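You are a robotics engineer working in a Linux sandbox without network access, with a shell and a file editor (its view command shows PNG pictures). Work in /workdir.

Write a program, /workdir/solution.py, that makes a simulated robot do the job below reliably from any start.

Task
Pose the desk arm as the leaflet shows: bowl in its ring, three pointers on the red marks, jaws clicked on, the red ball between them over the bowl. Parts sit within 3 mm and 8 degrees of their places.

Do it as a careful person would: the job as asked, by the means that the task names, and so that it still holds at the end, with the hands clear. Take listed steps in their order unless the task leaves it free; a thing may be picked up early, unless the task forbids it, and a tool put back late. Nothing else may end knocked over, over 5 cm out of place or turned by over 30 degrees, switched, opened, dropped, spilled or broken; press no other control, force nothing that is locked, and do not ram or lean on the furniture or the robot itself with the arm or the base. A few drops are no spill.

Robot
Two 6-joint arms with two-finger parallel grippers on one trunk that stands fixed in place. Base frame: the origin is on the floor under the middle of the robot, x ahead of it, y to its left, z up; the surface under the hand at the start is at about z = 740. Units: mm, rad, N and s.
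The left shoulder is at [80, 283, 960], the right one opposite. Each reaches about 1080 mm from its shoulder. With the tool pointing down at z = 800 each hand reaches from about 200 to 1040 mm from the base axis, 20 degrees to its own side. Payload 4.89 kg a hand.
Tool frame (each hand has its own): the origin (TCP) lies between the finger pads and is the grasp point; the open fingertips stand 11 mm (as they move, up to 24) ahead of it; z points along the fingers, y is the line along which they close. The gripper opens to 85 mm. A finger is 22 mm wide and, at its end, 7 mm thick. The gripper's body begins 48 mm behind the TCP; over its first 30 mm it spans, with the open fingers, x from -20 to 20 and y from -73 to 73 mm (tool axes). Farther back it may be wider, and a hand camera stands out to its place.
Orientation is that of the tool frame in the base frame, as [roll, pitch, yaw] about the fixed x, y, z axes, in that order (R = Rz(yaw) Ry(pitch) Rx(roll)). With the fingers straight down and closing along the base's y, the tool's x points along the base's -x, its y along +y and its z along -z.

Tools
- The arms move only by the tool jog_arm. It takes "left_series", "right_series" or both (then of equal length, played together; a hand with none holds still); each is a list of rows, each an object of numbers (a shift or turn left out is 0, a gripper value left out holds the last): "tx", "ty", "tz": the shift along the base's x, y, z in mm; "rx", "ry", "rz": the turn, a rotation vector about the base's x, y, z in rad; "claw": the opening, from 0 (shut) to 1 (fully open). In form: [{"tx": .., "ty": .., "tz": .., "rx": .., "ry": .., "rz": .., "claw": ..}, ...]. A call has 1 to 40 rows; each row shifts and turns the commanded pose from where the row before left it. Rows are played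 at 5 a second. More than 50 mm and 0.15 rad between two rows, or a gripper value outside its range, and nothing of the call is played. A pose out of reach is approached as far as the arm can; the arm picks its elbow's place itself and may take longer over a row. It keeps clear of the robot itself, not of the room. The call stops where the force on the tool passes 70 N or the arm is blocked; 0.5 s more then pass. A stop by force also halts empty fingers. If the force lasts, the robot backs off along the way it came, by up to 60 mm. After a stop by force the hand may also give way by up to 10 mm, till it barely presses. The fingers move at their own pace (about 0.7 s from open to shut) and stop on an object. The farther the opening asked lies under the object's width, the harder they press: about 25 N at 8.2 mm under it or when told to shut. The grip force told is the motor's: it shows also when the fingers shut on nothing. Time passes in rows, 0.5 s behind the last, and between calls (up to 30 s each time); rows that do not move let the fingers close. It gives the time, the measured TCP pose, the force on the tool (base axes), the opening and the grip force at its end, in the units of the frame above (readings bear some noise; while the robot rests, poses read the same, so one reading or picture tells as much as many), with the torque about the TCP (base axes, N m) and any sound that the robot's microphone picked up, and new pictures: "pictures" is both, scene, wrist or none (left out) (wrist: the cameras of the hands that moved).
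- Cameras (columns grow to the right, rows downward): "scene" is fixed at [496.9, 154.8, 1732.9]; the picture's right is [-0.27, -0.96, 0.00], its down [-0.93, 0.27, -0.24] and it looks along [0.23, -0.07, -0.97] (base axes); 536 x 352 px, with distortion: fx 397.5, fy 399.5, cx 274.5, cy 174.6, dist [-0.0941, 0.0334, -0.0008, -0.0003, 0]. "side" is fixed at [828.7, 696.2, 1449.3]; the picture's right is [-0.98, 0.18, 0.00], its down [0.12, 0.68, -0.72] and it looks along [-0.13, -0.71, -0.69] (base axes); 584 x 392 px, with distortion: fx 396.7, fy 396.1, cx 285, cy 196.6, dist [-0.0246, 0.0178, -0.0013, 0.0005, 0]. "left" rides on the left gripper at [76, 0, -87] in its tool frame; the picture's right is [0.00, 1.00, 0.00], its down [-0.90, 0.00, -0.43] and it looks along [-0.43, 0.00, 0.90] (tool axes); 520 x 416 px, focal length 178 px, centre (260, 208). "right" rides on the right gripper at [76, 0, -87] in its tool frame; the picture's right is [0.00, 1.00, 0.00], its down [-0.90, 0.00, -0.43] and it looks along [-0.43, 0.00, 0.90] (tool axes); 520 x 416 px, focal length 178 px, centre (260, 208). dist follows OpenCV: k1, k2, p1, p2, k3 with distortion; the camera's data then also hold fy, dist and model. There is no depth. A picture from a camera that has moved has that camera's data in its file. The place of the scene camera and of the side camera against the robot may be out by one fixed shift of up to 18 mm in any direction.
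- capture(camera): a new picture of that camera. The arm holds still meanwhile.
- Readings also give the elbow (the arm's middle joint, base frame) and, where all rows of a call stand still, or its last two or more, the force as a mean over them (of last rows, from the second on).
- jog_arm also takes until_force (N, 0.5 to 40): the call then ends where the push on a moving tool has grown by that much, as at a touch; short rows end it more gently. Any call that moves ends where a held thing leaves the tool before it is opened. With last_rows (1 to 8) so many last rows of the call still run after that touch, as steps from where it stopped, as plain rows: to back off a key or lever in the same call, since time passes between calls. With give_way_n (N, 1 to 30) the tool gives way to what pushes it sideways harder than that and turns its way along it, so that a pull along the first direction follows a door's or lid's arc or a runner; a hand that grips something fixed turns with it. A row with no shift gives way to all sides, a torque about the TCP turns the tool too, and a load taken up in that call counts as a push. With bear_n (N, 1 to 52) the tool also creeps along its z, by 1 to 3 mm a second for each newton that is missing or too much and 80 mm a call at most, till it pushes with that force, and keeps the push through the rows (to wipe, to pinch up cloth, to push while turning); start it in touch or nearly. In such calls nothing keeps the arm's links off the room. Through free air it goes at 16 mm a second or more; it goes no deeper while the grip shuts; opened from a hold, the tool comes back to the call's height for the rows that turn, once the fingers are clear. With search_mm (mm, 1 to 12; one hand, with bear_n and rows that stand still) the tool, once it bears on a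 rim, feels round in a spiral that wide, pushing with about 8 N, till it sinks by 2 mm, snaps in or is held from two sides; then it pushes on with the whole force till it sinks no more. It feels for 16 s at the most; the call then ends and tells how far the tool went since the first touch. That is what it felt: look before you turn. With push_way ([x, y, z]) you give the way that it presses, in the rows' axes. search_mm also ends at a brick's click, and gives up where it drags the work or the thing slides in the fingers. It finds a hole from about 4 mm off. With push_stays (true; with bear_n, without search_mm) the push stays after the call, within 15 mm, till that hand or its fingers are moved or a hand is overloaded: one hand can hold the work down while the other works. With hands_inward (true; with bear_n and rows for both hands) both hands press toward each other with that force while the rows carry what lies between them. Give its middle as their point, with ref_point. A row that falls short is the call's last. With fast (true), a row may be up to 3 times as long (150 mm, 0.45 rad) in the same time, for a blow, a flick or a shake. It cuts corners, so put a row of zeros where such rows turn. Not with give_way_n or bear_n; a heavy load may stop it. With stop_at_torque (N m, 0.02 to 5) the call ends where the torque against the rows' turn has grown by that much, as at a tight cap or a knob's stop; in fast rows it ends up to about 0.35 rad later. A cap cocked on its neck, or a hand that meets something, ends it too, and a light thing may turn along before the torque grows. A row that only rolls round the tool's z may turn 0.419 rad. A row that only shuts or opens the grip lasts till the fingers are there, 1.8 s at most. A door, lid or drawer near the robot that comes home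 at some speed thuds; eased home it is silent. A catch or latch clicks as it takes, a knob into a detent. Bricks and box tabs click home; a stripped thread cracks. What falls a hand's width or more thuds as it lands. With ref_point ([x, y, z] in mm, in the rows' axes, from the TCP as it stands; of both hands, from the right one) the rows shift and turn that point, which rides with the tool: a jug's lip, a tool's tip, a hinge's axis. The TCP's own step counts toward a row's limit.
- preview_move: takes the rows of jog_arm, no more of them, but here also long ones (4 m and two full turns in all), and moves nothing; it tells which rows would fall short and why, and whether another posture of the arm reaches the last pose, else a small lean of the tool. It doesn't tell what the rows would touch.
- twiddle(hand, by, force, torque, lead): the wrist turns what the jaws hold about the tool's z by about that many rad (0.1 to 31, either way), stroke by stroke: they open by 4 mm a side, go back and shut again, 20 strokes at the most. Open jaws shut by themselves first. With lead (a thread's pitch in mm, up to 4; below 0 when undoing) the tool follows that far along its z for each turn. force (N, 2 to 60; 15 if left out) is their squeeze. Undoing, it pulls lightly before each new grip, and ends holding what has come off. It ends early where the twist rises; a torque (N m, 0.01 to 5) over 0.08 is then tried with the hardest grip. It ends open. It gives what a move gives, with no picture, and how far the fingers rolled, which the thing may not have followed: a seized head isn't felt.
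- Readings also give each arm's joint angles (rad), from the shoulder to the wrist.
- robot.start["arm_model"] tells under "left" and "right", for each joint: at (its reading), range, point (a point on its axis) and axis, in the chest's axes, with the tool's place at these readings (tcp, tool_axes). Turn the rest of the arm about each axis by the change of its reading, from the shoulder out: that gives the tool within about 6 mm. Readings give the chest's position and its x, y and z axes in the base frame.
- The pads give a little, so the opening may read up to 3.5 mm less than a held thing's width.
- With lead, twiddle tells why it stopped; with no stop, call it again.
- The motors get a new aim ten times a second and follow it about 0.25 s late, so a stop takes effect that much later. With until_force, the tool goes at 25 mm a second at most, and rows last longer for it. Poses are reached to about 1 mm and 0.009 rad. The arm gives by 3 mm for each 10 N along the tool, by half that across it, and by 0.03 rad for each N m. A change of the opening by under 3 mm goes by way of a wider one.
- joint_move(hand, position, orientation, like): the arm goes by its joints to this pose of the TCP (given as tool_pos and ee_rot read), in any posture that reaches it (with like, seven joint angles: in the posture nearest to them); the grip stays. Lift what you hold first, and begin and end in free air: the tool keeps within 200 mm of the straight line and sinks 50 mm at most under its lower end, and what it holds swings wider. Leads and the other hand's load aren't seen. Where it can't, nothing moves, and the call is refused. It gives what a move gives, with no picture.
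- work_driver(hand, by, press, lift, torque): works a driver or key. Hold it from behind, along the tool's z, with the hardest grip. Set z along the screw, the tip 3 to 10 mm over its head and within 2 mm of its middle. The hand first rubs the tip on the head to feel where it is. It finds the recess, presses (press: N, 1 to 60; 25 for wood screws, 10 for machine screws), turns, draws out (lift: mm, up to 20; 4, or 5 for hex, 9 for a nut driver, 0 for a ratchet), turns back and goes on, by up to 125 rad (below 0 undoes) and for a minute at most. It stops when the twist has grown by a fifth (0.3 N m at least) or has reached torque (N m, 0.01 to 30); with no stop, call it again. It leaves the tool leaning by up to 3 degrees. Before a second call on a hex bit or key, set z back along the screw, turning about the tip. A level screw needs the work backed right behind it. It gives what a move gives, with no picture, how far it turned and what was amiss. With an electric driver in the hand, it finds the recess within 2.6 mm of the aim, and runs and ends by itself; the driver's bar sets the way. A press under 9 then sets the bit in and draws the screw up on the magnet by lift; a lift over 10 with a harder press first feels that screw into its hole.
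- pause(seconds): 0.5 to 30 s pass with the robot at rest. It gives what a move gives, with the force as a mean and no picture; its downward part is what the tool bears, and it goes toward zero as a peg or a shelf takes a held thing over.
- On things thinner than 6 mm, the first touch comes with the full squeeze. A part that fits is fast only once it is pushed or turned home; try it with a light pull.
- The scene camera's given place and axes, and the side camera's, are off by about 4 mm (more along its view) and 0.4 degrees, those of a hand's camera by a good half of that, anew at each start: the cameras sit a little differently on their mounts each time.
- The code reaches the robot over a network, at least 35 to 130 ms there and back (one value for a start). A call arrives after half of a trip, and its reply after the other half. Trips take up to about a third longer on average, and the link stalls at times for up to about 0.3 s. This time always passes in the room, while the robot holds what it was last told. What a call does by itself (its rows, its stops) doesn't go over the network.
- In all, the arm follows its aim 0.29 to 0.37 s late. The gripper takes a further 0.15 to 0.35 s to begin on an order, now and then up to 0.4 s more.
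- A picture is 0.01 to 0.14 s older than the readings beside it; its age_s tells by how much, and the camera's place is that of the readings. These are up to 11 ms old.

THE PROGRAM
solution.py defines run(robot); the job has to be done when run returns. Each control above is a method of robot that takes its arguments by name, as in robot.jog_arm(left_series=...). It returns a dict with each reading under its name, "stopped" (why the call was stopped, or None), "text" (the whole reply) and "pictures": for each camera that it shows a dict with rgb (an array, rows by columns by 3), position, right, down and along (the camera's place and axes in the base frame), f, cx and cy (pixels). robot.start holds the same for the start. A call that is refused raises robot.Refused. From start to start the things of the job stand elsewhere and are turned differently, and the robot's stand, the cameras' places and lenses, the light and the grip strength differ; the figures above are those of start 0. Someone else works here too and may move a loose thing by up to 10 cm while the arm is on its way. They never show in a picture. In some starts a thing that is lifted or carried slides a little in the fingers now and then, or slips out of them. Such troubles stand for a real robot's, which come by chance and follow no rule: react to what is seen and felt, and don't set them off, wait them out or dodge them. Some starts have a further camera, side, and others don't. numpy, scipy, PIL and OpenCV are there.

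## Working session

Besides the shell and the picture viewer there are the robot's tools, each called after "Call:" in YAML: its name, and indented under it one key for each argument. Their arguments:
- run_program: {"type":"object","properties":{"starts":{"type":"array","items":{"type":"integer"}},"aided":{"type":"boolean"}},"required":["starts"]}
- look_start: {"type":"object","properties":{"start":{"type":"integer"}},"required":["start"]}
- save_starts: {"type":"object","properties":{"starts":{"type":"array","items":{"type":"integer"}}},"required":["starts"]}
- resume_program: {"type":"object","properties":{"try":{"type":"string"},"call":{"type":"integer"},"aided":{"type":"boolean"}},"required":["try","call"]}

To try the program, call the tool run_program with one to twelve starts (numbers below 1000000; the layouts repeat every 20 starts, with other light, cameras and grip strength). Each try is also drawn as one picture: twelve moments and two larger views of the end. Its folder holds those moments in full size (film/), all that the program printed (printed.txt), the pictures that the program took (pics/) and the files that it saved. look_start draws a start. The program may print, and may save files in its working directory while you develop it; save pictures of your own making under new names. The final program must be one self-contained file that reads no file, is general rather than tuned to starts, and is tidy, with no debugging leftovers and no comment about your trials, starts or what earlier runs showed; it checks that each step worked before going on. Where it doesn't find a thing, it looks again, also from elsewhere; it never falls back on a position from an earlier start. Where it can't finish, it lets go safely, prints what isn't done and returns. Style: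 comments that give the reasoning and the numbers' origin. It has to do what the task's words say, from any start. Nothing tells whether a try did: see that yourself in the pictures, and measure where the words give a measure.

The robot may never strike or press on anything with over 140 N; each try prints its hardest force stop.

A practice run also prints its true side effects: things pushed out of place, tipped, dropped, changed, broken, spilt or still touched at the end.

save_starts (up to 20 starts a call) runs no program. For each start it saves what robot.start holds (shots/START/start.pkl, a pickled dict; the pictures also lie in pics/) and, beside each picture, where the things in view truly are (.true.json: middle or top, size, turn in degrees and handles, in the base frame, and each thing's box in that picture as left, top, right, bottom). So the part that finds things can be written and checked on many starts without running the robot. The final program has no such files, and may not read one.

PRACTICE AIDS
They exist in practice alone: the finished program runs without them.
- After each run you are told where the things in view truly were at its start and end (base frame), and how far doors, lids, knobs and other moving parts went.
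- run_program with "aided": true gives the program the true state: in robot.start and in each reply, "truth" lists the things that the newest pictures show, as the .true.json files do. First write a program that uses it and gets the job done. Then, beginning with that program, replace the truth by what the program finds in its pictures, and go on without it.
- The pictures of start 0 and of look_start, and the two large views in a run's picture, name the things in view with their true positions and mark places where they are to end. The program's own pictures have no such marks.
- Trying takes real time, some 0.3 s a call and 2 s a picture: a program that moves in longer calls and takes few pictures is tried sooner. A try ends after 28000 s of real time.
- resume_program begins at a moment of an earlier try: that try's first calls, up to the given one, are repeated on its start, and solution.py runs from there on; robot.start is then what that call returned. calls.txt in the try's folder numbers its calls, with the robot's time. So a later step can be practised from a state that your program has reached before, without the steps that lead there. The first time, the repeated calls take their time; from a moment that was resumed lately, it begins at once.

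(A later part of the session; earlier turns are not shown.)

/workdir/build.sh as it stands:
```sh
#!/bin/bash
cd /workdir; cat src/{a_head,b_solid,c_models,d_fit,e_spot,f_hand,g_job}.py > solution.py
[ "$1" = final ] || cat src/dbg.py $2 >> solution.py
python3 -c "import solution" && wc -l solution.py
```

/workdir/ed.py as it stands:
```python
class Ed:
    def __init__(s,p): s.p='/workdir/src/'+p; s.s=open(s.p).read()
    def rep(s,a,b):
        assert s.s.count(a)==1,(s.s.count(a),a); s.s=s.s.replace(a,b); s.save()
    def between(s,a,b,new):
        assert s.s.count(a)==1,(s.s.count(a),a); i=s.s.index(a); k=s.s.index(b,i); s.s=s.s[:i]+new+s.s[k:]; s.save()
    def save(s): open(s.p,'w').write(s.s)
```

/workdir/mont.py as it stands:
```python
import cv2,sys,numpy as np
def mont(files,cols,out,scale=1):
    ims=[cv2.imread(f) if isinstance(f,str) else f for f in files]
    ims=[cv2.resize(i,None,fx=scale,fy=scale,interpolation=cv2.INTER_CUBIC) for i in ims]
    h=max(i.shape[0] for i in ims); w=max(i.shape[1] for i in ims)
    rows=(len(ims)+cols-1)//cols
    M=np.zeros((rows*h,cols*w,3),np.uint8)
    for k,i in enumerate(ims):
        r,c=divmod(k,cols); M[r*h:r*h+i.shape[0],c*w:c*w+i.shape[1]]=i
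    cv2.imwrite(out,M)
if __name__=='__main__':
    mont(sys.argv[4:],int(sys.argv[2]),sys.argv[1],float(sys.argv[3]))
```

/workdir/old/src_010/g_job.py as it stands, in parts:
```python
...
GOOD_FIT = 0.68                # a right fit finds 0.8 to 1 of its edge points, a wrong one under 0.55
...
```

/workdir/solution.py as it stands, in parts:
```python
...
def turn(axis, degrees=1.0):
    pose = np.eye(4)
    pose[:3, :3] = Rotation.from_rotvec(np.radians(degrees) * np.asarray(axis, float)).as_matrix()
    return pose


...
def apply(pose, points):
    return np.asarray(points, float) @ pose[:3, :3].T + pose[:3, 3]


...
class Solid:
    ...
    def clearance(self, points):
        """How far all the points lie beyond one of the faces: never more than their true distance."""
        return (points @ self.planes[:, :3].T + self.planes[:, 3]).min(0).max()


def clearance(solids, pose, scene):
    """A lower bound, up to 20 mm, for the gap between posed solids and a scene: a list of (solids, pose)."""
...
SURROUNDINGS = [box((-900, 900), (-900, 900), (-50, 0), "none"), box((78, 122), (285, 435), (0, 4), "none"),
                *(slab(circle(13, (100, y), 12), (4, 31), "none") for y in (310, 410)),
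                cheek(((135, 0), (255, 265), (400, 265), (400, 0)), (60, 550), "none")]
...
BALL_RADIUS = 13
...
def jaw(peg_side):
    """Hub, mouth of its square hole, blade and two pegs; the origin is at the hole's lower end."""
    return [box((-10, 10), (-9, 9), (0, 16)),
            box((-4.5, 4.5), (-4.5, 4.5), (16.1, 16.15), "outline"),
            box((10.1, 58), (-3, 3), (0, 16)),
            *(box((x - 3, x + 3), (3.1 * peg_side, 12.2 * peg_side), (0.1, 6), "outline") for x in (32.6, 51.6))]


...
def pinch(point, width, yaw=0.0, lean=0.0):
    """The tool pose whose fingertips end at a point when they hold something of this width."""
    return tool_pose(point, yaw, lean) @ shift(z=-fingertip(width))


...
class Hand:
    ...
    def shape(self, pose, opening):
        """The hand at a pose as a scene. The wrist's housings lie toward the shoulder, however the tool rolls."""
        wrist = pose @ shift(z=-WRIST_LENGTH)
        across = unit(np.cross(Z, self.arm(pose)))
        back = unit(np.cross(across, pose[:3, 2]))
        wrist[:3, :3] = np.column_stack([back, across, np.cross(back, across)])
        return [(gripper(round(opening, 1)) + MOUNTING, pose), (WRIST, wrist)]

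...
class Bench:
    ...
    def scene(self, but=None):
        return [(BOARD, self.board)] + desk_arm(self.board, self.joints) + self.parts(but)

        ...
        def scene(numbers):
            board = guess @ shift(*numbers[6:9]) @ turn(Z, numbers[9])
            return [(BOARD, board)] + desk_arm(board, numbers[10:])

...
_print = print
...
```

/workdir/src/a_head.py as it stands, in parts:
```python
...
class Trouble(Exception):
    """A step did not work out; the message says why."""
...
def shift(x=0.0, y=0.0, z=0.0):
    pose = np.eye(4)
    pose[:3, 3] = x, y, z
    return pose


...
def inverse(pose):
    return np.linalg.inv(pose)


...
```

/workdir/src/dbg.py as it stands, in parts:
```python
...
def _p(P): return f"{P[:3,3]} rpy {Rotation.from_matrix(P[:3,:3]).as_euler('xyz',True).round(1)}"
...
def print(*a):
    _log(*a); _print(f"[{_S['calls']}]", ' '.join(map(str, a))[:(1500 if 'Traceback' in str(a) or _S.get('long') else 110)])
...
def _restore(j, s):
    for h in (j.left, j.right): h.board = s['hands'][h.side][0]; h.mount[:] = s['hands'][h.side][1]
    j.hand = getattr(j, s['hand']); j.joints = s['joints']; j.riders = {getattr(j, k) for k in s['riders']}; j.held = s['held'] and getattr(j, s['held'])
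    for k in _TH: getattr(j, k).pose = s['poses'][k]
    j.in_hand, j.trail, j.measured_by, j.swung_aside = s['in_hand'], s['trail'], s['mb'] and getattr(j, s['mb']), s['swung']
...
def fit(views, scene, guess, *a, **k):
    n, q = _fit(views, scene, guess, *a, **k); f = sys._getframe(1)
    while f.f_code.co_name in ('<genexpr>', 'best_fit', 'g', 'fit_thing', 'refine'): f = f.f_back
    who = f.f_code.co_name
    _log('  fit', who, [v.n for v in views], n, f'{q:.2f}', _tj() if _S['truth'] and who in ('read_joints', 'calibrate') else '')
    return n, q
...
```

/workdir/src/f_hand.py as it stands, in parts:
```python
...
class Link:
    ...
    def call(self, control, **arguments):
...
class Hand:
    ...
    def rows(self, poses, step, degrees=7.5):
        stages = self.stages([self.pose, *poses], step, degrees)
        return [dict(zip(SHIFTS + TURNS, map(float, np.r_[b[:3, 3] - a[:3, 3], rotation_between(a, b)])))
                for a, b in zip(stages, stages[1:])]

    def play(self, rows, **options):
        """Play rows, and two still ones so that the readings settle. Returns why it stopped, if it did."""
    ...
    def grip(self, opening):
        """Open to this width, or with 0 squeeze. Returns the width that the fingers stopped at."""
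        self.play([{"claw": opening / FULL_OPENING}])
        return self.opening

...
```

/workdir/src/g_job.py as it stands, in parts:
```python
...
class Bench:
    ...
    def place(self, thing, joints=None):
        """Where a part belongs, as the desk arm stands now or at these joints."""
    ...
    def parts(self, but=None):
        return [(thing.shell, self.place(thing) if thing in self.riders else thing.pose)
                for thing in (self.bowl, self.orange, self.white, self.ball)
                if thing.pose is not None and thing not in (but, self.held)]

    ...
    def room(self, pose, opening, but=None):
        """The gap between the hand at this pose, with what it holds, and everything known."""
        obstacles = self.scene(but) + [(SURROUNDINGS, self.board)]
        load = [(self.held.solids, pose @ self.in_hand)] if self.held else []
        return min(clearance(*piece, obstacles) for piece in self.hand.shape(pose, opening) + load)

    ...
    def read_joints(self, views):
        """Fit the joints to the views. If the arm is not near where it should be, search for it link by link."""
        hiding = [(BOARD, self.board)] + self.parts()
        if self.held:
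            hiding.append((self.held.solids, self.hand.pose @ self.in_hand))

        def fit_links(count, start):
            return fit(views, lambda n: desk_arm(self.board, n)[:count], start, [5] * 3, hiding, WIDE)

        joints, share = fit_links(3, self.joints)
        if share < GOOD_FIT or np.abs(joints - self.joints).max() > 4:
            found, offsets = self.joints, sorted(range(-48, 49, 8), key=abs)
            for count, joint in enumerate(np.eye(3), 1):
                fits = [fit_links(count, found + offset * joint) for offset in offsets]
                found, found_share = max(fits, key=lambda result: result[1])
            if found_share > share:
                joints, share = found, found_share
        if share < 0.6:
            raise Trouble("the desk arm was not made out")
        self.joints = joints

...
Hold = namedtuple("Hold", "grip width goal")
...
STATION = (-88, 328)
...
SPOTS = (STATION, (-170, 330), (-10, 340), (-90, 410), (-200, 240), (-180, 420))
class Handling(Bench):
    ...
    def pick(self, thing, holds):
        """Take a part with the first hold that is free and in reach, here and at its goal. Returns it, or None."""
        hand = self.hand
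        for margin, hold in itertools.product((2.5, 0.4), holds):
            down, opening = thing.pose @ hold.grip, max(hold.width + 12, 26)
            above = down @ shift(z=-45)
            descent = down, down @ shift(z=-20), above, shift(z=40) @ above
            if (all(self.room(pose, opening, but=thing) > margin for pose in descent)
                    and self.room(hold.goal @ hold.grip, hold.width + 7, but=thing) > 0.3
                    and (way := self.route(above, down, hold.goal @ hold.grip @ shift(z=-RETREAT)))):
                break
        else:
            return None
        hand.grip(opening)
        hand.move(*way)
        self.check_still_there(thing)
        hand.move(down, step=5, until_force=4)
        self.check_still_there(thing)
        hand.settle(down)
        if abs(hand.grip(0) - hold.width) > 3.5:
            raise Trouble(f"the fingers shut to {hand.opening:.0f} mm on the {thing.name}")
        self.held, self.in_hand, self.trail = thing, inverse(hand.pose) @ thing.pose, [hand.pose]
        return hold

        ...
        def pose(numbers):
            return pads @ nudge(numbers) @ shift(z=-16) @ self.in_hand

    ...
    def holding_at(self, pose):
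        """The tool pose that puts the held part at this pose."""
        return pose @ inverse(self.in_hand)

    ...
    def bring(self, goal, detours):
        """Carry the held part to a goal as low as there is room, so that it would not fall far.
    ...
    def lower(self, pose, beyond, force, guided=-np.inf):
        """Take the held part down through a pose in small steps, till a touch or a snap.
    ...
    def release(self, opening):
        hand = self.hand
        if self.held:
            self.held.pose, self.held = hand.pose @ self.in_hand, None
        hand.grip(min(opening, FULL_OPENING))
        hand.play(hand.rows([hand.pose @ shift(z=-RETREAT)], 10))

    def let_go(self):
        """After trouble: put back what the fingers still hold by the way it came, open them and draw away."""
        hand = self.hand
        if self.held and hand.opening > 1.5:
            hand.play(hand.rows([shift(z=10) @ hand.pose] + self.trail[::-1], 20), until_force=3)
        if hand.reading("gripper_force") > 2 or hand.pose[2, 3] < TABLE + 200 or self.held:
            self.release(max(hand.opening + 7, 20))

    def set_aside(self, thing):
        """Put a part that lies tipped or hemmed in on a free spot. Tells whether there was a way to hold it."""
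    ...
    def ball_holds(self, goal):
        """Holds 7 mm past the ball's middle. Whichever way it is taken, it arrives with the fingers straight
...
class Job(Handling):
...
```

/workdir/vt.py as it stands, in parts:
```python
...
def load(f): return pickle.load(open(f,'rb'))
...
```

```bash
cd /workdir; python3 - <<'E'
from ed import Ed
g=Ed('g_job.py')
g.rep("            if found_share > share:","            if found_share > max(share, GOOD_FIT):")
d=Ed('dbg.py')
d.rep("'fit_thing', 'refine')","'fit_thing', 'refine', 'fit_links', '<listcomp>')")
d.s+='''
def _resume(path, step, hook=None, last=9):
    steps0 = Job.steps
    def steps(job):
        job.link.call('pause', seconds=0.5); _restore(job, pickle.load(open('/workdir/runs/' + path, 'rb')))
        if hook:
            try: hook(job)
            except Trouble as t:
                print('Trouble (hook):', t); job.let_go()
        return steps0(job)[step:last]
    Job.steps = steps
def _drop(job, *poses, at=0.6):
    """Carry through the poses and open the fingers part way, as a slip would."""
    hand = job.hand; rows = hand.rows([job.holding_at(p) for p in poses], 25); k = int(at * len(rows)); w = hand.opening
    rows[k]['claw'] = (w + 8) / 85
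    hand.play(rows[:k + 4]); hand.grip(0)
    raise Trouble('dropped at ' + _p(inverse(job.board) @ hand.pose))
'''
d.save()
E
echo "_resume('014_start1/s275.pkl', 4)" > src/x2.py; ./build.sh dev src/x2.py
```

```text
1356 solution.py
```

Call:
resume_program:
  try: "014_start1"
  call: 275
  aided: true

```text
start 1: the program ran to its end; ended at 676 s after 157 calls; force stops 0; side effects: none; picture: runs/015_start1/film.png
truly, at the start (base frame, mm): target bowl middle [812.0, -354.0, 778.0], turned 159.0 degrees; red trial ball middle [915.0, 205.0, 758.0], turned 90.0 degrees; orange jaw middle [722.0, 201.0, 748.0], turned 109.0 degrees; white jaw middle [846.0, 198.0, 748.0], turned 137.0 degrees; arm turntable middle [814.0, -155.0, 794.0], turned to -30.0 degrees (shut -60.0, open 75.0); upper arm link middle [851.0, -91.0, 810.0], turned to -0.0 degrees (shut -5.0, open 100.0); forearm link middle [892.0, -21.0, 809.0], turned to 0.0 degrees (shut -20.0, open 90.0); green bus lead middle [803.0, 500.0, 743.0]; green trial ball middle [915.0, 255.0, 758.0], turned 90.0 degrees; green bus plug middle [904.0, 474.0, 747.0], turned -90.0 degrees; yellow trial ball middle [915.0, 155.0, 758.0], turned 90.0 degrees
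truly, at the end (base frame, mm): target bowl middle [764.0, 38.0, 786.0], turned 160.0 degrees; red trial ball middle [764.0, 37.0, 888.0], turned 104.0 degrees; orange jaw middle [751.0, 15.0, 881.0], turned 135.0 degrees; white jaw middle [785.0, 23.0, 881.0], turned 135.0 degrees
truly, parts that move: arm turntable turns from -60 (shut) to 75 (open) degrees: -30 at the start, -30.1 to 18.6 on the way, 14.9 at the end; upper arm link turns from -5 (shut) to 100 (open) degrees: -0 at the start, -0.1 to 61.2 on the way, 44.7 at the end; forearm link turns from -20 (shut) to 90 (open) degrees: 0 at the start, -2.1 to 53.7 on the way, 44.9 at the end
[157] real 355 cpu 39 pics 34
```

```bash
cd /workdir; cat >> src/dbg.py <<'E'
def _dropper(at):
    def hook(job):
        job.carry = lambda *poses: (job.__dict__.pop('carry'), _drop(job, *poses, at=at))
        job.bring(shift(z=22) @ job.place(job.held), [[STATION]])
    return hook
E
grep -E "STATE bring" runs/014_start12/log.txt runs/014_start14/log.txt runs/013_start10/log.txt; echo "_resume('014_start12/s194.pkl', 3, _dropper(0.68), 4)" > src/x2.py; ./build.sh dev src/x2.py
```

```text
runs/014_start12/log.txt:[63 t106] STATE bring 
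runs/014_start12/log.txt:[194 t316] STATE bring 
runs/014_start12/log.txt:[256 t412] STATE bring 
runs/014_start12/log.txt:[364 t582] STATE bring 
runs/014_start14/log.txt:[60 t106] STATE bring 
runs/014_start14/log.txt:[85 t180] STATE bring 
runs/014_start14/log.txt:[202 t371] STATE bring 
runs/014_start14/log.txt:[254 t454] STATE bring 
runs/014_start14/log.txt:[349 t612] STATE bring 
runs/013_start10/log.txt:[42 t72] STATE bring 
runs/013_start10/log.txt:[193 t327] STATE bring 
runs/013_start10/log.txt:[245 t417] STATE bring 
runs/013_start10/log.txt:[329 t555] STATE bring 
1361 solution.py
```

Call:
resume_program:
  try: "014_start12"
  call: 194
  aided: true

```text
start 12: the program ran to its end; ended at 988 s after 442 calls; force stops 0; side effects: none; picture: runs/016_start12/film.png
truly, at the start (base frame, mm): target bowl middle [694.0, -457.0, 778.0], turned 85.0 degrees; red trial ball middle [865.0, 155.0, 758.0], turned 90.0 degrees; orange jaw middle [587.0, 41.0, 748.0], turned 107.0 degrees; white jaw middle [794.0, 131.0, 748.0], turned 124.0 degrees; arm turntable middle [764.0, -205.0, 794.0], turned to -30.0 degrees (shut -60.0, open 75.0); upper arm link middle [801.0, -141.0, 810.0], turned to -0.0 degrees (shut -5.0, open 100.0); forearm link middle [842.0, -71.0, 809.0], turned to 0.0 degrees (shut -20.0, open 90.0); white bus lead middle [753.0, 580.0, 743.0]
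truly, at the end (base frame, mm): target bowl middle [714.0, -12.0, 786.0], turned 89.0 degrees; red trial ball middle [865.0, 155.0, 758.0], turned 90.0 degrees; orange jaw middle [676.0, 147.0, 749.0], turned 90.0 degrees; white jaw middle [794.0, 131.0, 748.0], turned 124.0 degrees
truly, parts that move: arm turntable turns from -60 (shut) to 75 (open) degrees: -30 at the start, -30.2 to 15.7 on the way, 15.2 at the end; upper arm link turns from -5 (shut) to 100 (open) degrees: -0 at the start, -0.1 to 45.7 on the way, 45.7 at the end; forearm link turns from -20 (shut) to 90 (open) degrees: 0 at the start, -0.9 to 45.7 on the way, 45.7 at the end
[4] Trouble (hook): dropped at [-70.32 215.33 185.47] rpy [-180.    -0.5  105. ]
[440] Not done: click the orange jaw on
[442] real 546 cpu 25 pics 50
```

```bash
cd /workdir; grep -v "^\[[0-9]* t[0-9]*\]  *\[" runs/016_start12/log.txt | cut -c1-220 | head -70
```

```text
[1 t316] STATE bring 
[3 t321]     jog_arm None ['heard: thud']
[4 t323] Trouble (hook): dropped at [-70.32 215.33 185.47] rpy [-180.    -0.5  105. ]
[6 t327] STATE seated orange jaw
[12 t337]   fit examine [0, 1] [-0.63  0.81  0.38 -0.39 -2.71 -1.47] 0.12 
[12 t337]   fit examine [0, 1] [-0.92  0.07 -1.24  2.08 -1.51  0.14] 0.12 
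[12 t337]   fit examine [0, 1] [-3.72  2.26 -0.68  6.33  0.66  0.6 ] 0.43 
[12 t337]   fit examine [0, 1] [ 0.81  0.24 -2.95  0.19  2.78 -0.45] 0.38 
[12 t337]   fit examine [0, 1] [-0.03  1.33  1.55  1.32 -0.78  5.08] 0.41 
[12 t337]   fit examine [0, 1] [-0.94  0.11  0.56 -0.33  0.52  0.44] 0.26 
[12 t337]   fit examine [0, 1] [-3.56  0.79 -0.59  6.32  0.7   0.57] 0.43 
[12 t337]   fit examine [0, 1] [ 1.14  0.62  1.81  2.82 -2.64  1.41] 0.39 
[12 t337]   fit examine [0, 1] [-1.85  2.85  1.24  1.23 -0.66  4.95] 0.40 
[12 t337]   fit examine [0, 1] [ 0.17  0.86  0.48 -2.29  1.88 -2.58] 0.29 
[12 t337]   fit examine [0, 1] [ 1.84  0.3   3.08 -1.05 -3.86  6.79] 0.55 
[12 t337]   fit examine [0, 1] [ 1.51 -0.26  2.86  0.4  -2.57  0.64] 0.42 
[12 t337]   fit examine [0, 1] [-3.48  0.05  0.73  0.19  3.52  5.3 ] 0.40 
[12 t337]   fit examine [0, 1] [-0.51 -0.46  0.61 -1.36 -0.69  3.12] 0.28 
[12 t337]   fit examine [0, 1] [ 0.4   1.9   2.88 -0.9  -3.93  6.81] 0.55 
[12 t337]   fit examine [0, 1] [ 0.23  0.7   2.75  0.22 -2.56  1.54] 0.42 
[12 t337]   fit examine [0, 1] [-2.69 -1.06  0.76  0.8   3.6   5.22] 0.36 
[12 t337]   fit examine [0, 1] [ 0.84 -1.46 -1.01 -1.91 -2.54  2.89] 0.29 
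[12 t337]   fit examine [0, 1] [ 1.    1.3   0.13 -0.24 -3.75 -0.53] 0.97 
[18 t354]   fit examine [2, 3] [ 0.2  -0.42 -0.87 -1.42 -0.47 -0.57] 0.91 
[18 t354] examine orange jaw True [695.57  75.59 749.13] rpy [-91.2   5.9  82.2] | rel [ 133.05  -26.01 -126.77] rpy [-91.2   6.1 -23.1] | true [690.0, 100.0, 749.0] 82.0 90
[18 t354] examine orange jaw True [695.57  75.59 749.13] rpy [-91.2   5.9  82.2] | rel [ 133.05  -26.01 -126.77] rpy [-91.2   6.1 -23.1] | true [690.0, 100.0, 749.0] 82.0 90
[18 t354] seated orange jaw False 
[18 t354] STATE put_on orange jaw
[22 t364]   fit check_still_there [4] [-0.48 -0.37  0.1   0.02  0.09  0.  ] 1.00 
[24 t367]   fit check_still_there [5] [-0.7  -0.61  0.07  0.04  0.13 -0.23] 0.89 
[30 t376] pick orange jaw  [-7.38  7.86 22.03] rpy [89.9  0.2 -0.3] op 16.0
[30 t376] STATE bring 
[32 t378] bring  
[46 t396] lower  [-0.31 -0.16 -1.05] F [-1.2 -0.4 -0.2]
[48 t400] set_aside orange jaw True 
[48 t400] put_on orange jaw  
[48 t400] STATE seated orange jaw
[54 t409]   fit examine [6, 7] [ 1.18  0.76 -1.14 -1.36 -1.3   6.48] 0.97 
[54 t409] examine orange jaw True [684.54 123.33 749.6 ] rpy [-91.    6.6  91.2] | rel [ 182.01  -28.05 -126.46] rpy [-91.1   6.8 -14.2] | true [675.0, 147.0, 749.0] 91.0 90
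[54 t409] seated orange jaw False 
[54 t409] STATE put_on orange jaw
[58 t416]   fit check_still_there [8] [-0.39  0.12  0.09  0.02 -0.07 -0.47] 0.99 
[60 t419]   fit check_still_there [9] [-0.28  0.04  0.31  0.03  0.04 -1.11] 0.90 
[63 t424] pick orange jaw  [-1.96  7.86 19.51] rpy [90.1 -0.1  0.1] op 15.9
[63 t424] STATE bring 
[65 t426] bring  
[79 t445] lower  [-0.31 -0.29 -1.93] F [ 0.1 -0.6 -0.5]
[81 t449] set_aside orange jaw True 
[81 t449] put_on orange jaw  
[81 t449] STATE seated orange jaw
[87 t457]   fit examine [10, 11] [ 1.56 -0.53 -0.99 -1.17  0.15  6.65] 0.97 
[87 t457] examine orange jaw True [684.39 123.6  749.99] rpy [-90.9   6.7  89.7] | rel [ 182.31  -27.98 -126.08] rpy [-90.9   6.9 -15.7] | true [676.0, 147.0, 749.0] 89.0 90
[87 t457] seated orange jaw False 
[87 t457] STATE put_on orange jaw
[91 t465]   fit check_still_there [12] [-0.1   0.16 -0.05  0.03 -0.05 -0.41] 1.00 
[93 t468]   fit check_still_there [13] [-0.12 -0.04 -0.13  0.04 -0.03 -0.61] 0.82 
[96 t473] pick orange jaw  [-2.18  7.81 19.34] rpy [90.   0.2  0.1] op 16.0
[96 t473] STATE bring 
[98 t476] bring  
[113 t496] lower  [-0.19  0.4  -1.16] F [0.4 0.  0.3]
[115 t500] set_aside orange jaw True 
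[115 t500] put_on orange jaw  
[115 t500] STATE seated orange jaw
[121 t509]   fit examine [14, 15] [ 1.81  0.22 -0.93 -0.82 -0.84  6.96] 0.95 
[121 t509] examine orange jaw True [684.51 124.61 750.04] rpy [-90.6   6.8  90.6] | rel [ 183.25  -28.36 -126.03] rpy [-90.7   7.  -14.8] | true [676.0, 148.0, 749.0] 90.0 90
[121 t509] seated orange jaw False 
[121 t509] STATE put_on orange jaw
[125 t516]   fit check_still_there [16] [-0.07  0.16  0.11  0.02 -0.07 -0.21] 1.00 
[127 t520]   fit check_still_there [17] [ 0.12  0.31  0.14  0.03  0.02 -1.01] 0.85 
[133 t529] pick orange jaw  [-1.48  8.28 19.25] rpy [89.9  0.   0.4] op 15.9
```

```bash
cd /workdir; python3 - <<'E'
from ed import Ed
g=Ed('g_job.py')
g.between('    def set_aside(self, thing):','    def ball_holds','''    def set_aside(self, thing):
        """Put a part that lies tipped or hemmed in on a free spot. Tells whether there was a way to hold it."""
        others = [apply(inverse(self.board), pose[:3, 3])[:2] for _, pose in self.parts(but=thing)]
        spot = max(SPOTS, key=lambda spot: min([115] + [np.linalg.norm(spot - other) for other in others]))
        point = apply(self.board, (*spot, 0))
        if thing is self.ball:
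            hold = self.pick(thing, self.ball_holds(shift(*point + BALL_RADIUS * Z)))
        else:
            rolling, plain = self.jaw_holds(thing, point)
            hold = self.pick(thing, rolling) or self.pick(thing, plain)
        if hold:
            self.bring(shift(z=12) @ hold.goal, [[spot], [STATION, spot]])
            self.lower(hold.goal, 1, 2)
            self.release(hold.width + 10)
        return hold is not None

    @staticmethod
    def jaw_holds(jaw, point):
        """Holds to lay a jaw down at a point: ones that roll a tipped jaw toward upright, and plain ones.

        To roll it, the hand pinches it end to end leaning one way, and lets go leaning the other way.
        That gives 75 degrees; the jaw falls the rest of the quarter turn by itself.
        """
        axis = shift(z=8)
        roll = 90 * round(np.degrees(np.arctan2(jaw.pose[2, 1], jaw.pose[2, 2])) / 90)
        as_it_lies, on_its_side = axis @ turn(X, -roll), roll % 180 != 0

        def laid(roll, height):
            # Lying across the robot's front, it leaves the hand room to lean either way.
            across = turn(Z, np.copysign(90, jaw.pose[1, 0]))
            return shift(*point + height * Z) @ across @ turn(X, roll) @ inverse(axis)

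        rolling, plain, senses = [], [], {0: (), 90: (-1,), -90: (1,)}.get(roll, (1, -1))
        for height, lean, sense, yaw in itertools.product((14, 17), (38, 45, 30), senses, (90, -90)):
            # A finger's lower corner stands 11 mm aside of its tip; it is to come just under the jaw's axis.
            side = -sense * np.sign(yaw)
            corner = pinch((24, 0, -2 if on_its_side else -6), 68, yaw, side * lean) @ shift(-11 * side)
            rolling.append(Hold(as_it_lies @ corner, 68, laid(roll + 75 * sense, height)))
        for lean, yaw, (x, z) in itertools.product((0, 15, -15, 28, -28, 40, -40), (180, 0), ((2, -5), (8, -1))):
            grip = as_it_lies @ pinch((x, 0, z + abs(lean) / 5), 17, yaw, lean)
            plain.append(Hold(grip, 16, laid(roll, 11)) if on_its_side else Hold(grip, 18, laid(roll, 9)))
        return rolling, plain

''')
E
./build.sh dev src/x2.py; cat > t23.py <<'E'
import solution as S, numpy as np, time, pickle, sys
from solution import *
class R: start=pickle.load(open('shots/0/start.pkl','rb'))
j=Job(R())
for f in sys.argv[1:]:
    S._restore(j,pickle.load(open(f,'rb'))); th=j.orange
    H,_=j.jaw_holds(th,apply(j.board,(*STATION,0)))
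    for n,h in enumerate(H):
        d=th.pose@h.grip; ab=d@shift(z=-45)
        S._print(n,[round(j.room(p,80,th),1) for p in (d,d@shift(z=-20),ab,shift(z=40)@ab)],round(j.room(h.goal@h.grip,h.width+7,th),1))
E
python3 t23.py runs/016_start12/s18.pkl runs/016_start12/s54.pkl
```

```text
1367 solution.py
0 [np.float64(-0.7), np.float64(2.8), np.float64(18.2), np.float64(16.0)] 2.0
1 [np.float64(-0.7), np.float64(2.8), np.float64(18.2), np.float64(16.0)] 2.0
2 [np.float64(1.9), np.float64(7.6), 20, np.float64(16.7)] 4.4
3 [np.float64(1.9), np.float64(7.6), 20, np.float64(16.7)] 4.4
4 [np.float64(-4.7), np.float64(-2.6), np.float64(12.6), np.float64(15.4)] -3.3
5 [np.float64(-4.7), np.float64(-2.6), np.float64(12.6), np.float64(15.4)] -3.3
6 [np.float64(-0.7), np.float64(2.8), np.float64(18.2), np.float64(16.0)] 5.0
7 [np.float64(-0.7), np.float64(2.8), np.float64(18.2), np.float64(16.0)] 5.0
8 [np.float64(1.9), np.float64(7.6), 20, np.float64(16.7)] 7.4
9 [np.float64(1.9), np.float64(7.6), 20, np.float64(16.7)] 7.4
10 [np.float64(-4.7), np.float64(-2.6), np.float64(12.6), np.float64(15.4)] -2.0
11 [np.float64(-4.7), np.float64(-2.6), np.float64(12.6), np.float64(15.4)] -2.0
0 [np.float64(1.8), np.float64(17.3), 20, 20] 2.0
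1 [np.float64(1.8), np.float64(17.3), 20, 20] 2.0
2 [np.float64(1.5), np.float64(15.3), 20, 20] 4.4
3 [np.float64(1.5), np.float64(15.3), 20, 20] 4.4
4 [np.float64(2.2), np.float64(19.2), 20, 20] -3.3
5 [np.float64(2.2), np.float64(19.2), 20, 20] -3.3
6 [np.float64(1.8), np.float64(17.3), 20, 20] 5.0
7 [np.float64(1.8), np.float64(17.3), 20, 20] 5.0
8 [np.float64(1.5), np.float64(15.3), 20, 20] 7.4
9 [np.float64(1.5), np.float64(15.3), 20, 20] 7.4
10 [np.float64(2.2), np.float64(19.2), 20, 20] -2.0
11 [np.float64(2.2), np.float64(19.2), 20, 20] -2.0
```

```bash
cd /workdir; head -3 runs/016_start12/calls.txt; grep -n "35[0-9]\.[0-9] s" runs/016_start12/calls.txt; tail -1 runs/016_start12/calls.txt;  echo "_resume('016_start12/s18.pkl', 3, None, 4)" > src/x2.py; ./build.sh dev src/x2.py
```

```text
1 0.2 s preview_move
2 3.7 s jog_arm
3 5.9 s jog_arm
208:208 350.7 s jog_arm
209:209 350.8 s capture
210:210 351.1 s preview_move
211:211 354.4 s jog_arm
212:212 354.5 s capture
213:213 355.3 s preview_move
214:214 356.9 s jog_arm
636 987.9 s jog_arm
1367 solution.py
```

Call:
resume_program:
  try: "016_start12"
  call: 212
  aided: true

```text
start 12: the program ran to its end; ended at 492 s after 87 calls; force stops 0; side effects: none; picture: runs/017_start12/film.png
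truly, at the start (base frame, mm): target bowl middle [694.0, -457.0, 778.0], turned 85.0 degrees; red trial ball middle [865.0, 155.0, 758.0], turned 90.0 degrees; orange jaw middle [587.0, 41.0, 748.0], turned 107.0 degrees; white jaw middle [794.0, 131.0, 748.0], turned 124.0 degrees; arm turntable middle [764.0, -205.0, 794.0], turned to -30.0 degrees (shut -60.0, open 75.0); upper arm link middle [801.0, -141.0, 810.0], turned to -0.0 degrees (shut -5.0, open 100.0); forearm link middle [842.0, -71.0, 809.0], turned to 0.0 degrees (shut -20.0, open 90.0); white bus lead middle [753.0, 580.0, 743.0]
truly, at the end (base frame, mm): target bowl middle [714.0, -12.0, 786.0], turned 89.0 degrees; red trial ball middle [865.0, 155.0, 758.0], turned 90.0 degrees; orange jaw middle [701.0, -36.0, 881.0], turned 136.0 degrees; white jaw middle [794.0, 131.0, 748.0], turned 124.0 degrees
truly, parts that move: arm turntable turns from -60 (shut) to 75 (open) degrees: -30 at the start, -30 to 15.3 on the way, 15.3 at the end; upper arm link turns from -5 (shut) to 100 (open) degrees: -0 at the start, -0 to 45.7 on the way, 45.3 at the end; forearm link turns from -20 (shut) to 90 (open) degrees: 0 at the start, 0 to 45.8 on the way, 45.7 at the end
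[87] real 97 cpu 7 pics 13
```

```bash
cd /workdir; grep -v "^\[[0-9]* t[0-9]*\]  *\[" runs/017_start12/log.txt | grep -v "fit examine" | cut -c1-200 | head -40; python3 - <<'E'
from dev import *
ims=[pickle.load(open(f'runs/017_start12/v{n:03d}.pkl','rb'))['rgb'][...,::-1].copy() for n in (2,3,4,5)]
cv2.imwrite('v/a.png',np.vstack([np.hstack(ims[:2]),np.hstack(ims[2:])]))
E
```

```text
[1 t356] STATE seated orange jaw
[7 t363] examine orange jaw True [695.12  75.45 749.89] rpy [-91.3   6.4  82. ] | rel [ 133.04  -25.55 -126.01] rpy [-91.4   6.5 -23.4] | true [690.0, 100.0, 749.0] 82.0 90
[7 t363] seated orange jaw False 
[7 t363] STATE put_on orange jaw
[12 t377]   fit check_still_there [2] [-0.01  1.1   0.69 -0.03 -0.03  0.26] 0.95 
[14 t380]   fit check_still_there [3] [-0.18  0.51  0.73 -0.01 -0.04  0.06] 1.00 
[16 t384] pick orange jaw  [-4.21 24.05 20.65] rpy [135.   0. -90.] op 68.2
[16 t384] STATE bring 
[18 t388] bring  
[32 t407] lower  [ 0.17  0.06 -1.77] F [0.6 0.1 1. ]
[34 t411] set_aside orange jaw True 
[34 t411] put_on orange jaw  
[34 t411] STATE seated orange jaw
[40 t421] examine orange jaw True [678.98 122.61 739.18] rpy [-1.8 -0.1 87.7] | rel [ 182.76  -22.5  -136.88] rpy [ -1.9   0.1 -17.7] | true [680.0, 146.0, 748.0] 118.0 0
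[40 t421] seated orange jaw False 
[40 t421] STATE put_on orange jaw
[44 t429]   fit check_still_there [6] [-1.33  0.02  0.26  0.04 -0.04  0.1 ] 0.95 
[46 t432]   fit check_still_there [7] [-1.05  0.23  0.36  0.06 -0.01  0.16] 0.94 
[48 t436] pick orange jaw  [ 2.41 -0.26 33.18] rpy [180.   28.1  -0.2] op 17.9
[48 t436] STATE bring 
[50 t441] bring  
[50 t441] STATE check_hold 
[51 t441]   fit check_hold [8] [-0.92  0.82 -1.32  0.24 -0.17  0.64] 0.96 
[51 t441] check_hold  [ 1.45  0.51 31.87] rpy [-179.7   27.9    0.6] op 17.9
[68 t463]     jog_arm None ['heard: snap']
[68 t463] lower  [-0.01  1.   -1.54] F [ 0.3 -2.   0.9]
[70 t468] put_on orange jaw  
[70 t468] STATE seated orange jaw
[79 t478]   fit read_joints [9, 10] [15.33 45.39 45.82] 0.91 [15.3, 45.3, 45.7]
[85 t486] examine orange jaw True [705.95 -59.35 874.11] rpy [  0.2   0.9 105.7] | rel [ 0.2  -0.89  0.13] rpy [0.2 0.4 0. ] | true [701.0, -36.0, 881.0] 136.0 0
[85 t486] seated orange jaw True 
[87 t492] real 97 cpu 7 pics 13
```

View /workdir/v/a.png

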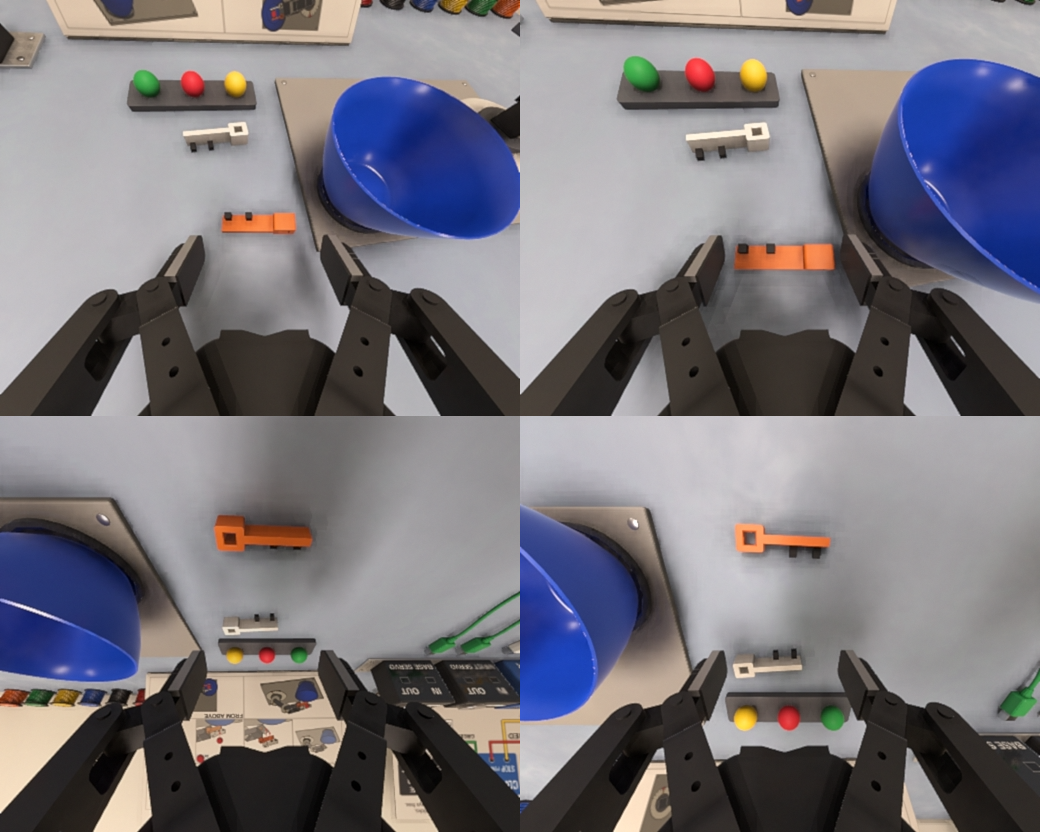

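```bash
cd /workdir; sed -i 's/itertools.product((2.5, 0.4), holds)/itertools.product((1.5, 0.4), holds)/' src/g_job.py; cat > src/x3.py <<'E'
_run3 = run
def run(robot):
    lines = open('/workdir/queue.txt').read().splitlines(); open('/workdir/queue.txt', 'w').write('\n'.join(lines[1:]))
    _print(lines[0]); exec(lines[0]); _run3(robot)
E
cat > queue.txt <<'E'
_resume('014_start12/s194.pkl', 3, _dropper(0.80), 4)
_resume('014_start12/s194.pkl', 3, _dropper(0.88), 4)
_resume('014_start12/s194.pkl', 3, _dropper(0.99), 4)
_resume('014_start12/s194.pkl', 3, _dropper(0.58), 4)
E
chmod a+rw queue.txt; ./build.sh dev src/x3.py
```

```text
1370 solution.py
```

Call:
resume_program:
  try: "014_start12"
  call: 194
  aided: true

```text
start 12: the program ran to its end; ended at 521 s after 112 calls; force stops 0; side effects: none; picture: runs/018_start12/film.png
truly, at the start (base frame, mm): target bowl middle [694.0, -457.0, 778.0], turned 85.0 degrees; red trial ball middle [865.0, 155.0, 758.0], turned 90.0 degrees; orange jaw middle [587.0, 41.0, 748.0], turned 107.0 degrees; white jaw middle [794.0, 131.0, 748.0], turned 124.0 degrees; arm turntable middle [764.0, -205.0, 794.0], turned to -30.0 degrees (shut -60.0, open 75.0); upper arm link middle [801.0, -141.0, 810.0], turned to -0.0 degrees (shut -5.0, open 100.0); forearm link middle [842.0, -71.0, 809.0], turned to 0.0 degrees (shut -20.0, open 90.0); white bus lead middle [753.0, 580.0, 743.0]
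truly, at the end (base frame, mm): target bowl middle [713.0, -13.0, 786.0], turned 93.0 degrees; red trial ball middle [865.0, 155.0, 758.0], turned 90.0 degrees; orange jaw middle [701.0, -36.0, 881.0], turned 135.0 degrees; white jaw middle [794.0, 131.0, 748.0], turned 124.0 degrees
truly, parts that move: arm turntable turns from -60 (shut) to 75 (open) degrees: -30 at the start, -30 to 15.3 on the way, 15.3 at the end; upper arm link turns from -5 (shut) to 100 (open) degrees: -0 at the start, -0 to 45.7 on the way, 45.4 at the end; forearm link turns from -20 (shut) to 90 (open) degrees: 0 at the start, 0 to 46 on the way, 46 at the end
_resume('014_start12/s194.pkl', 3, _dropper(0.80), 4)
[4] Trouble (hook): dropped at [-63.37 168.99 185.47] rpy [-180.    -0.2  104.9]
[112] real 140 cpu 33 pics 17
```

```bash
cd /workdir; cat > lg.sh <<'E'
#!/bin/bash
grep -v "^\[[0-9]* t[0-9]*\]  *\[" $1/log.txt | grep -vE "fit (examine|check_|read_j)|STATE|\] (bring|put_on|check_hold) " | sed -E 's/\| rel [^|]*\|/|/' | uniq | cut -c1-${2:-170}
E
chmod +x lg.sh; ./lg.sh runs/018_start12; cat queue.txt
```

```text
[3 t321]     jog_arm None ['heard: thud']
[4 t323] Trouble (hook): dropped at [-63.37 168.99 185.47] rpy [-180.    -0.2  104.9]
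[12 t338] examine orange jaw False  | true [574.0, 149.0, 749.0] 91.0 90
[24 t382] examine orange jaw True [583.43 125.26 750.61] rpy [-90.6   6.8  91.7] | true [574.0, 149.0, 749.0] 91.0 90
[24 t382] seated orange jaw False 
[36 t402] pick orange jaw  [-2.78 24.47 20.08] rpy [127.8  -0.  -90.1] op 67.8
[53 t427] lower  [-0.39 -0.23 -0.8 ] F [ 0.4 -0.2  1.5]
[55 t431] set_aside orange jaw True 
[61 t442] examine orange jaw True [680.99 121.58 739.87] rpy [-0.9 -0.1 90.7] | true [681.0, 145.0, 748.0] 120.0 0
[61 t442] seated orange jaw False 
[73 t463] pick orange jaw  [-1.51  0.22 27.33] rpy [-179.7   -0.3   -0.4] op 17.9
[93 t491]     jog_arm None ['heard: snap']
[93 t491] lower  [-0.07  0.53 -1.46] F [ 0.2  1.4 -0.5]
[110 t514] examine orange jaw True [706.   -59.78 873.59] rpy [ -0.4   1.2 105.2] | true [701.0, -36.0, 881.0] 135.0 1
[110 t514] seated orange jaw True 
[112 t521] real 140 cpu 33 pics 17
_resume('014_start12/s194.pkl', 3, _dropper(0.88), 4)
_resume('014_start12/s194.pkl', 3, _dropper(0.99), 4)
_resume('014_start12/s194.pkl', 3, _dropper(0.58), 4)
```

Call:
resume_program:
  try: "014_start12"
  call: 194
  aided: true

```text
start 12: the program ran to its end; ended at 630 s after 162 calls; force stops 0; side effects: none; picture: runs/019_start12/film.png
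truly, at the start (base frame, mm): target bowl middle [694.0, -457.0, 778.0], turned 85.0 degrees; red trial ball middle [865.0, 155.0, 758.0], turned 90.0 degrees; orange jaw middle [587.0, 41.0, 748.0], turned 107.0 degrees; white jaw middle [794.0, 131.0, 748.0], turned 124.0 degrees; arm turntable middle [764.0, -205.0, 794.0], turned to -30.0 degrees (shut -60.0, open 75.0); upper arm link middle [801.0, -141.0, 810.0], turned to -0.0 degrees (shut -5.0, open 100.0); forearm link middle [842.0, -71.0, 809.0], turned to 0.0 degrees (shut -20.0, open 90.0); white bus lead middle [753.0, 580.0, 743.0]
truly, at the end (base frame, mm): target bowl middle [716.0, -15.0, 786.0], turned 89.0 degrees; red trial ball middle [865.0, 155.0, 758.0], turned 90.0 degrees; orange jaw middle [716.0, -15.0, 761.0], turned -45.0 degrees; white jaw middle [794.0, 131.0, 748.0], turned 124.0 degrees
truly, parts that move: arm turntable turns from -60 (shut) to 75 (open) degrees: -30 at the start, -30 to 15.2 on the way, -16.5 at the end; upper arm link turns from -5 (shut) to 100 (open) degrees: -0 at the start, -0 to 45.7 on the way, 44.9 at the end; forearm link turns from -20 (shut) to 90 (open) degrees: 0 at the start, 0 to 45.7 on the way, 45.4 at the end
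_resume('014_start12/s194.pkl', 3, _dropper(0.88), 4)
[4] Trouble (hook): dropped at [-59.49 147.07 184.77] rpy [179.8  -0.2 105.1]
[78] Trouble: there is no room to take hold of the orange jaw
[86] Trouble: there is no room to take hold of the orange jaw
[94] Trouble: there is no room to take hold of the orange jaw
[102] Trouble: there is no room to take hold of the orange jaw
[110] Trouble: there is no room to take hold of the orange jaw
[118] Trouble: there is no room to take hold of the orange jaw
[126] Trouble: there is no room to take hold of the orange jaw
[134] Trouble: there is no room to take hold of the orange jaw
[142] Trouble: there is no room to take hold of the orange jaw
[150] Trouble: there is no room to take hold of the orange jaw
[158] Trouble: there is no room to take hold of the orange jaw
[160] Not done: click the orange jaw on
[162] real 229 cpu 88 pics 37
```

```bash
cd /workdir; ./lg.sh runs/019_start12 | head -30; grep STATE runs/019_start12/log.txt | head; python3 - <<'E'
from dev import *
import os
n=len(glob.glob('runs/019_start12/v*.pkl'))
ims=[pickle.load(open(f'runs/019_start12/v{k:03d}.pkl','rb'))['rgb'][...,::-1].copy() for k in (2,3,n-2,n-1)]
cv2.imwrite('v/a.png',np.vstack([np.hstack(ims[:2]),np.hstack(ims[2:])]))
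E
```

```text
[4 t324] Trouble (hook): dropped at [-59.49 147.07 184.77] rpy [179.8  -0.2 105.1]
[18 t358] examine orange jaw True [694.49  -4.25 761.92] rpy [-89.7   3.4 -44.8] | true [716.0, -15.0, 761.0] -45.0 90
[18 t358] seated orange jaw False 
[18 t358] pick orange jaw  NONE
[18 t358] set_aside orange jaw False 
[41 t400] lead  right [15.13 45.73 45.68] F [ 1.4 -1.5  0.2] M [-0.21 -0.31  0.05]
[55 t416] lead  right [-16.98  45.01  45.35] F [ 1.6 -2.6  3.5] M [-0.53  0.29  0.32]
[57 t421] pose_arm  
[78 t444] examine orange jaw True [694.36  -4.34 762.34] rpy [-88.3   3.8 -45. ] | true [716.0, -15.0, 761.0] -45.0 90
[78 t444] seated orange jaw False 
[78 t444] pick orange jaw  NONE
[78 t444] set_aside orange jaw False 
[78 t444] Trouble: there is no room to take hold of the orange jaw
[86 t468] examine orange jaw True [694.43  -4.22 761.75] rpy [-88.6   4.1 -44.9] | true [716.0, -15.0, 761.0] -45.0 90
[86 t468] seated orange jaw False 
[86 t468] pick orange jaw  NONE
[86 t468] set_aside orange jaw False 
[86 t468] Trouble: there is no room to take hold of the orange jaw
[94 t481] examine orange jaw True [694.53  -4.07 761.53] rpy [-88.2   3.8 -45.1] | true [716.0, -15.0, 761.0] -45.0 90
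[94 t481] seated orange jaw False 
[94 t481] pick orange jaw  NONE
[94 t481] set_aside orange jaw False 
[94 t481] Trouble: there is no room to take hold of the orange jaw
[102 t493] examine orange jaw True [694.63  -4.24 761.88] rpy [-88.1   3.5 -45.2] | true [716.0, -15.0, 761.0] -45.0 90
[102 t493] seated orange jaw False 
[102 t493] pick orange jaw  NONE
[102 t493] set_aside orange jaw False 
[102 t493] Trouble: there is no room to take hold of the orange jaw
[110 t505] examine orange jaw True [694.51  -4.14 761.59] rpy [-88.2   3.7 -45.1] | true [716.0, -15.0, 761.0] -45.0 90
[110 t505] seated orange jaw False 
[1 t316] STATE bring 
[6 t328] STATE seated orange jaw
[18 t358] STATE put_on orange jaw
[18 t358] STATE pose_arm 
[57 t421] STATE seated orange jaw
[78 t444] STATE put_on orange jaw
[80 t460] STATE seated orange jaw
[86 t468] STATE put_on orange jaw
[88 t473] STATE seated orange jaw
[94 t481] STATE put_on orange jaw
```

View /workdir/v/a.png

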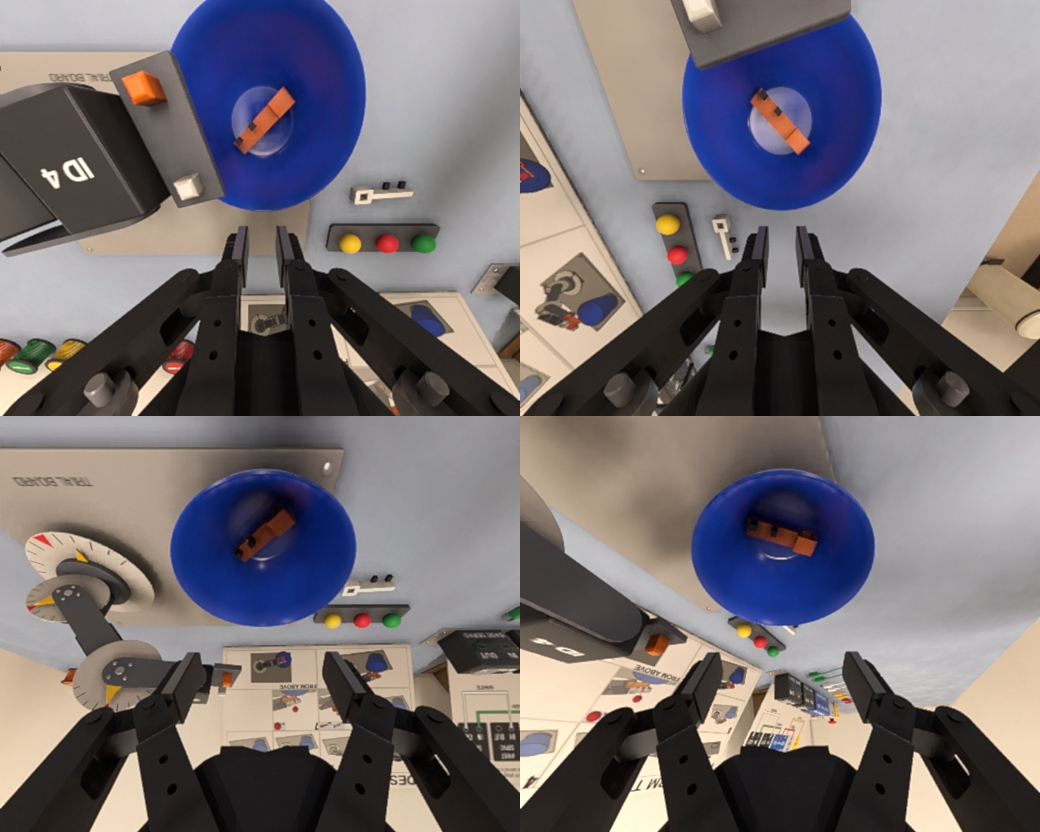

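```bash
cd /workdir; cat > t24.py <<'E'
import solution as S, numpy as np, time, pickle, sys
from solution import *
class R: start=pickle.load(open('shots/0/start.pkl','rb'))
j=Job(R())
for f in sys.argv[1:]:
    S._restore(j,pickle.load(open(f,'rb'))); th=j.orange; S._print(j.bowl.pose[:3,3], j.joints)
    al=shift(z=8)@turn(X,90)
    for x,z in ((2,-5),(8,-1),(15,-2),(24,-2)):
      for lean in (0,15,-15):
        for yaw in (0,180):
            d=th.pose@al@pinch((x,0,z+abs(lean)/5),17,yaw,lean); ab=d@shift(z=-45)
            S._print(x,lean,yaw,[round(float(j.room(p,28,th)),1) for p in (d,d@shift(z=-20),ab,shift(z=40)@ab)], round(float(j.room(d,22,th)),1))
E
python3 t24.py runs/019_start12/s78.pkl; ls runs/019_start12/s*.pkl | head -3
```

```text
[712.54 -11.56 749.05] [-16.67  44.92  45.7 ]
2 0 0 [-5.1, 0.6, 14.7, 20.0] -5.1
2 0 180 [-10.9, -7.9, 10.6, 20.0] -10.9
2 15 0 [-12.8, -4.7, 9.9, 20.0] -11.3
2 15 180 [-20.5, -37.0, -15.1, 10.1] -20.5
2 -15 0 [-5.0, -5.0, 8.5, 20.0] -5.0
2 -15 180 [-12.8, -4.7, 9.9, 20.0] -11.3
8 0 0 [-1.2, 4.5, 17.1, 20.0] -1.2
8 0 180 [-16.9, -4.4, 11.3, 20.0] -16.9
8 15 0 [-11.9, -3.6, 15.8, 20.0] -10.2
8 15 180 [-25.9, -35.1, -10.4, 15.6] -25.9
8 -15 0 [-9.8, -7.7, 10.4, 20.0] -9.8
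8 -15 180 [-11.9, -3.6, 15.8, 20.0] -10.2
15 0 0 [-0.3, 3.7, 15.7, 20.0] -0.3
15 0 180 [-23.9, -5.9, 8.3, 20.0] -23.9
15 15 0 [-10.4, -4.9, 14.5, 20.0] -10.4
15 15 180 [-26.7, -34.5, -12.0, 16.4] -26.7
15 -15 0 [-13.7, -7.3, 3.9, 20.0] -13.7
15 -15 180 [-10.4, -4.9, 14.5, 20.0] -10.4
24 0 0 [-5.4, -0.7, 15.2, 20.0] -5.4
24 0 180 [-26.5, -6.5, 5.4, 20.0] -26.5
24 15 0 [-6.3, -3.1, 14.5, 20.0] -6.3
24 15 180 [-29.0, -32.1, -13.7, 15.7] -29.0
24 -15 0 [-14.5, -6.4, -4.1, 15.7] -13.1
24 -15 180 [-6.3, -3.1, 14.5, 20.0] -6.3
runs/019_start12/s1.pkl
runs/019_start12/s102.pkl
runs/019_start12/s104.pkl
```

```bash
cd /workdir; cat > t24.py <<'E'
import solution as S, numpy as np, time, pickle, sys
from solution import *
class R: start=pickle.load(open('shots/0/start.pkl','rb'))
j=Job(R())
def worst(p,op,th):
    out=[]
    for solids,pose in j.hand.shape(p,op):
        for a,s in enumerate(solids):
            for b,ob in enumerate(j.scene(th)+[(SURROUNDINGS,j.board)]):
                out.append((round(float(clearance([s],pose,[ob])),1),a if len(solids)>1 else 'wrist',['board','tt','up','fore','bowl','x','y','z'][b]))
    return sorted(out,key=lambda t:t[0])[:4]
for f in sys.argv[1:]:
    S._restore(j,pickle.load(open(f,'rb'))); th=j.orange
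    al=shift(z=8)@turn(X,90)
    for x,z in ((8,-1),(15,-2),(24,-2)):
        for yaw in (0,180):
            d=th.pose@al@pinch((x,0,z),17,yaw,0)
            S._print(x,yaw,worst(d,28,th))
E
python3 t24.py runs/019_start12/s78.pkl
```

```text
8 0 [(-1.2, 5, 'bowl'), (5.8, 6, 'bowl'), (6.5, 1, 'bowl'), (7.3, 1, 'board')]
8 180 [(-16.9, 9, 'fore'), (-1.2, 6, 'bowl'), (4.0, 9, 'up'), (5.8, 5, 'bowl')]
15 0 [(-0.3, 5, 'bowl'), (5.5, 6, 'bowl'), (5.8, 1, 'board'), (6.6, 1, 'bowl')]
15 180 [(-23.9, 9, 'fore'), (-3.0, 9, 'up'), (-0.3, 6, 'bowl'), (5.5, 5, 'bowl')]
24 0 [(-5.4, 5, 'bowl'), (1.1, 6, 'bowl'), (5.2, 1, 'board'), (5.8, 1, 'bowl')]
24 180 [(-26.5, 9, 'fore'), (-6.5, 9, 'up'), (-5.4, 6, 'bowl'), (1.1, 5, 'bowl')]
```

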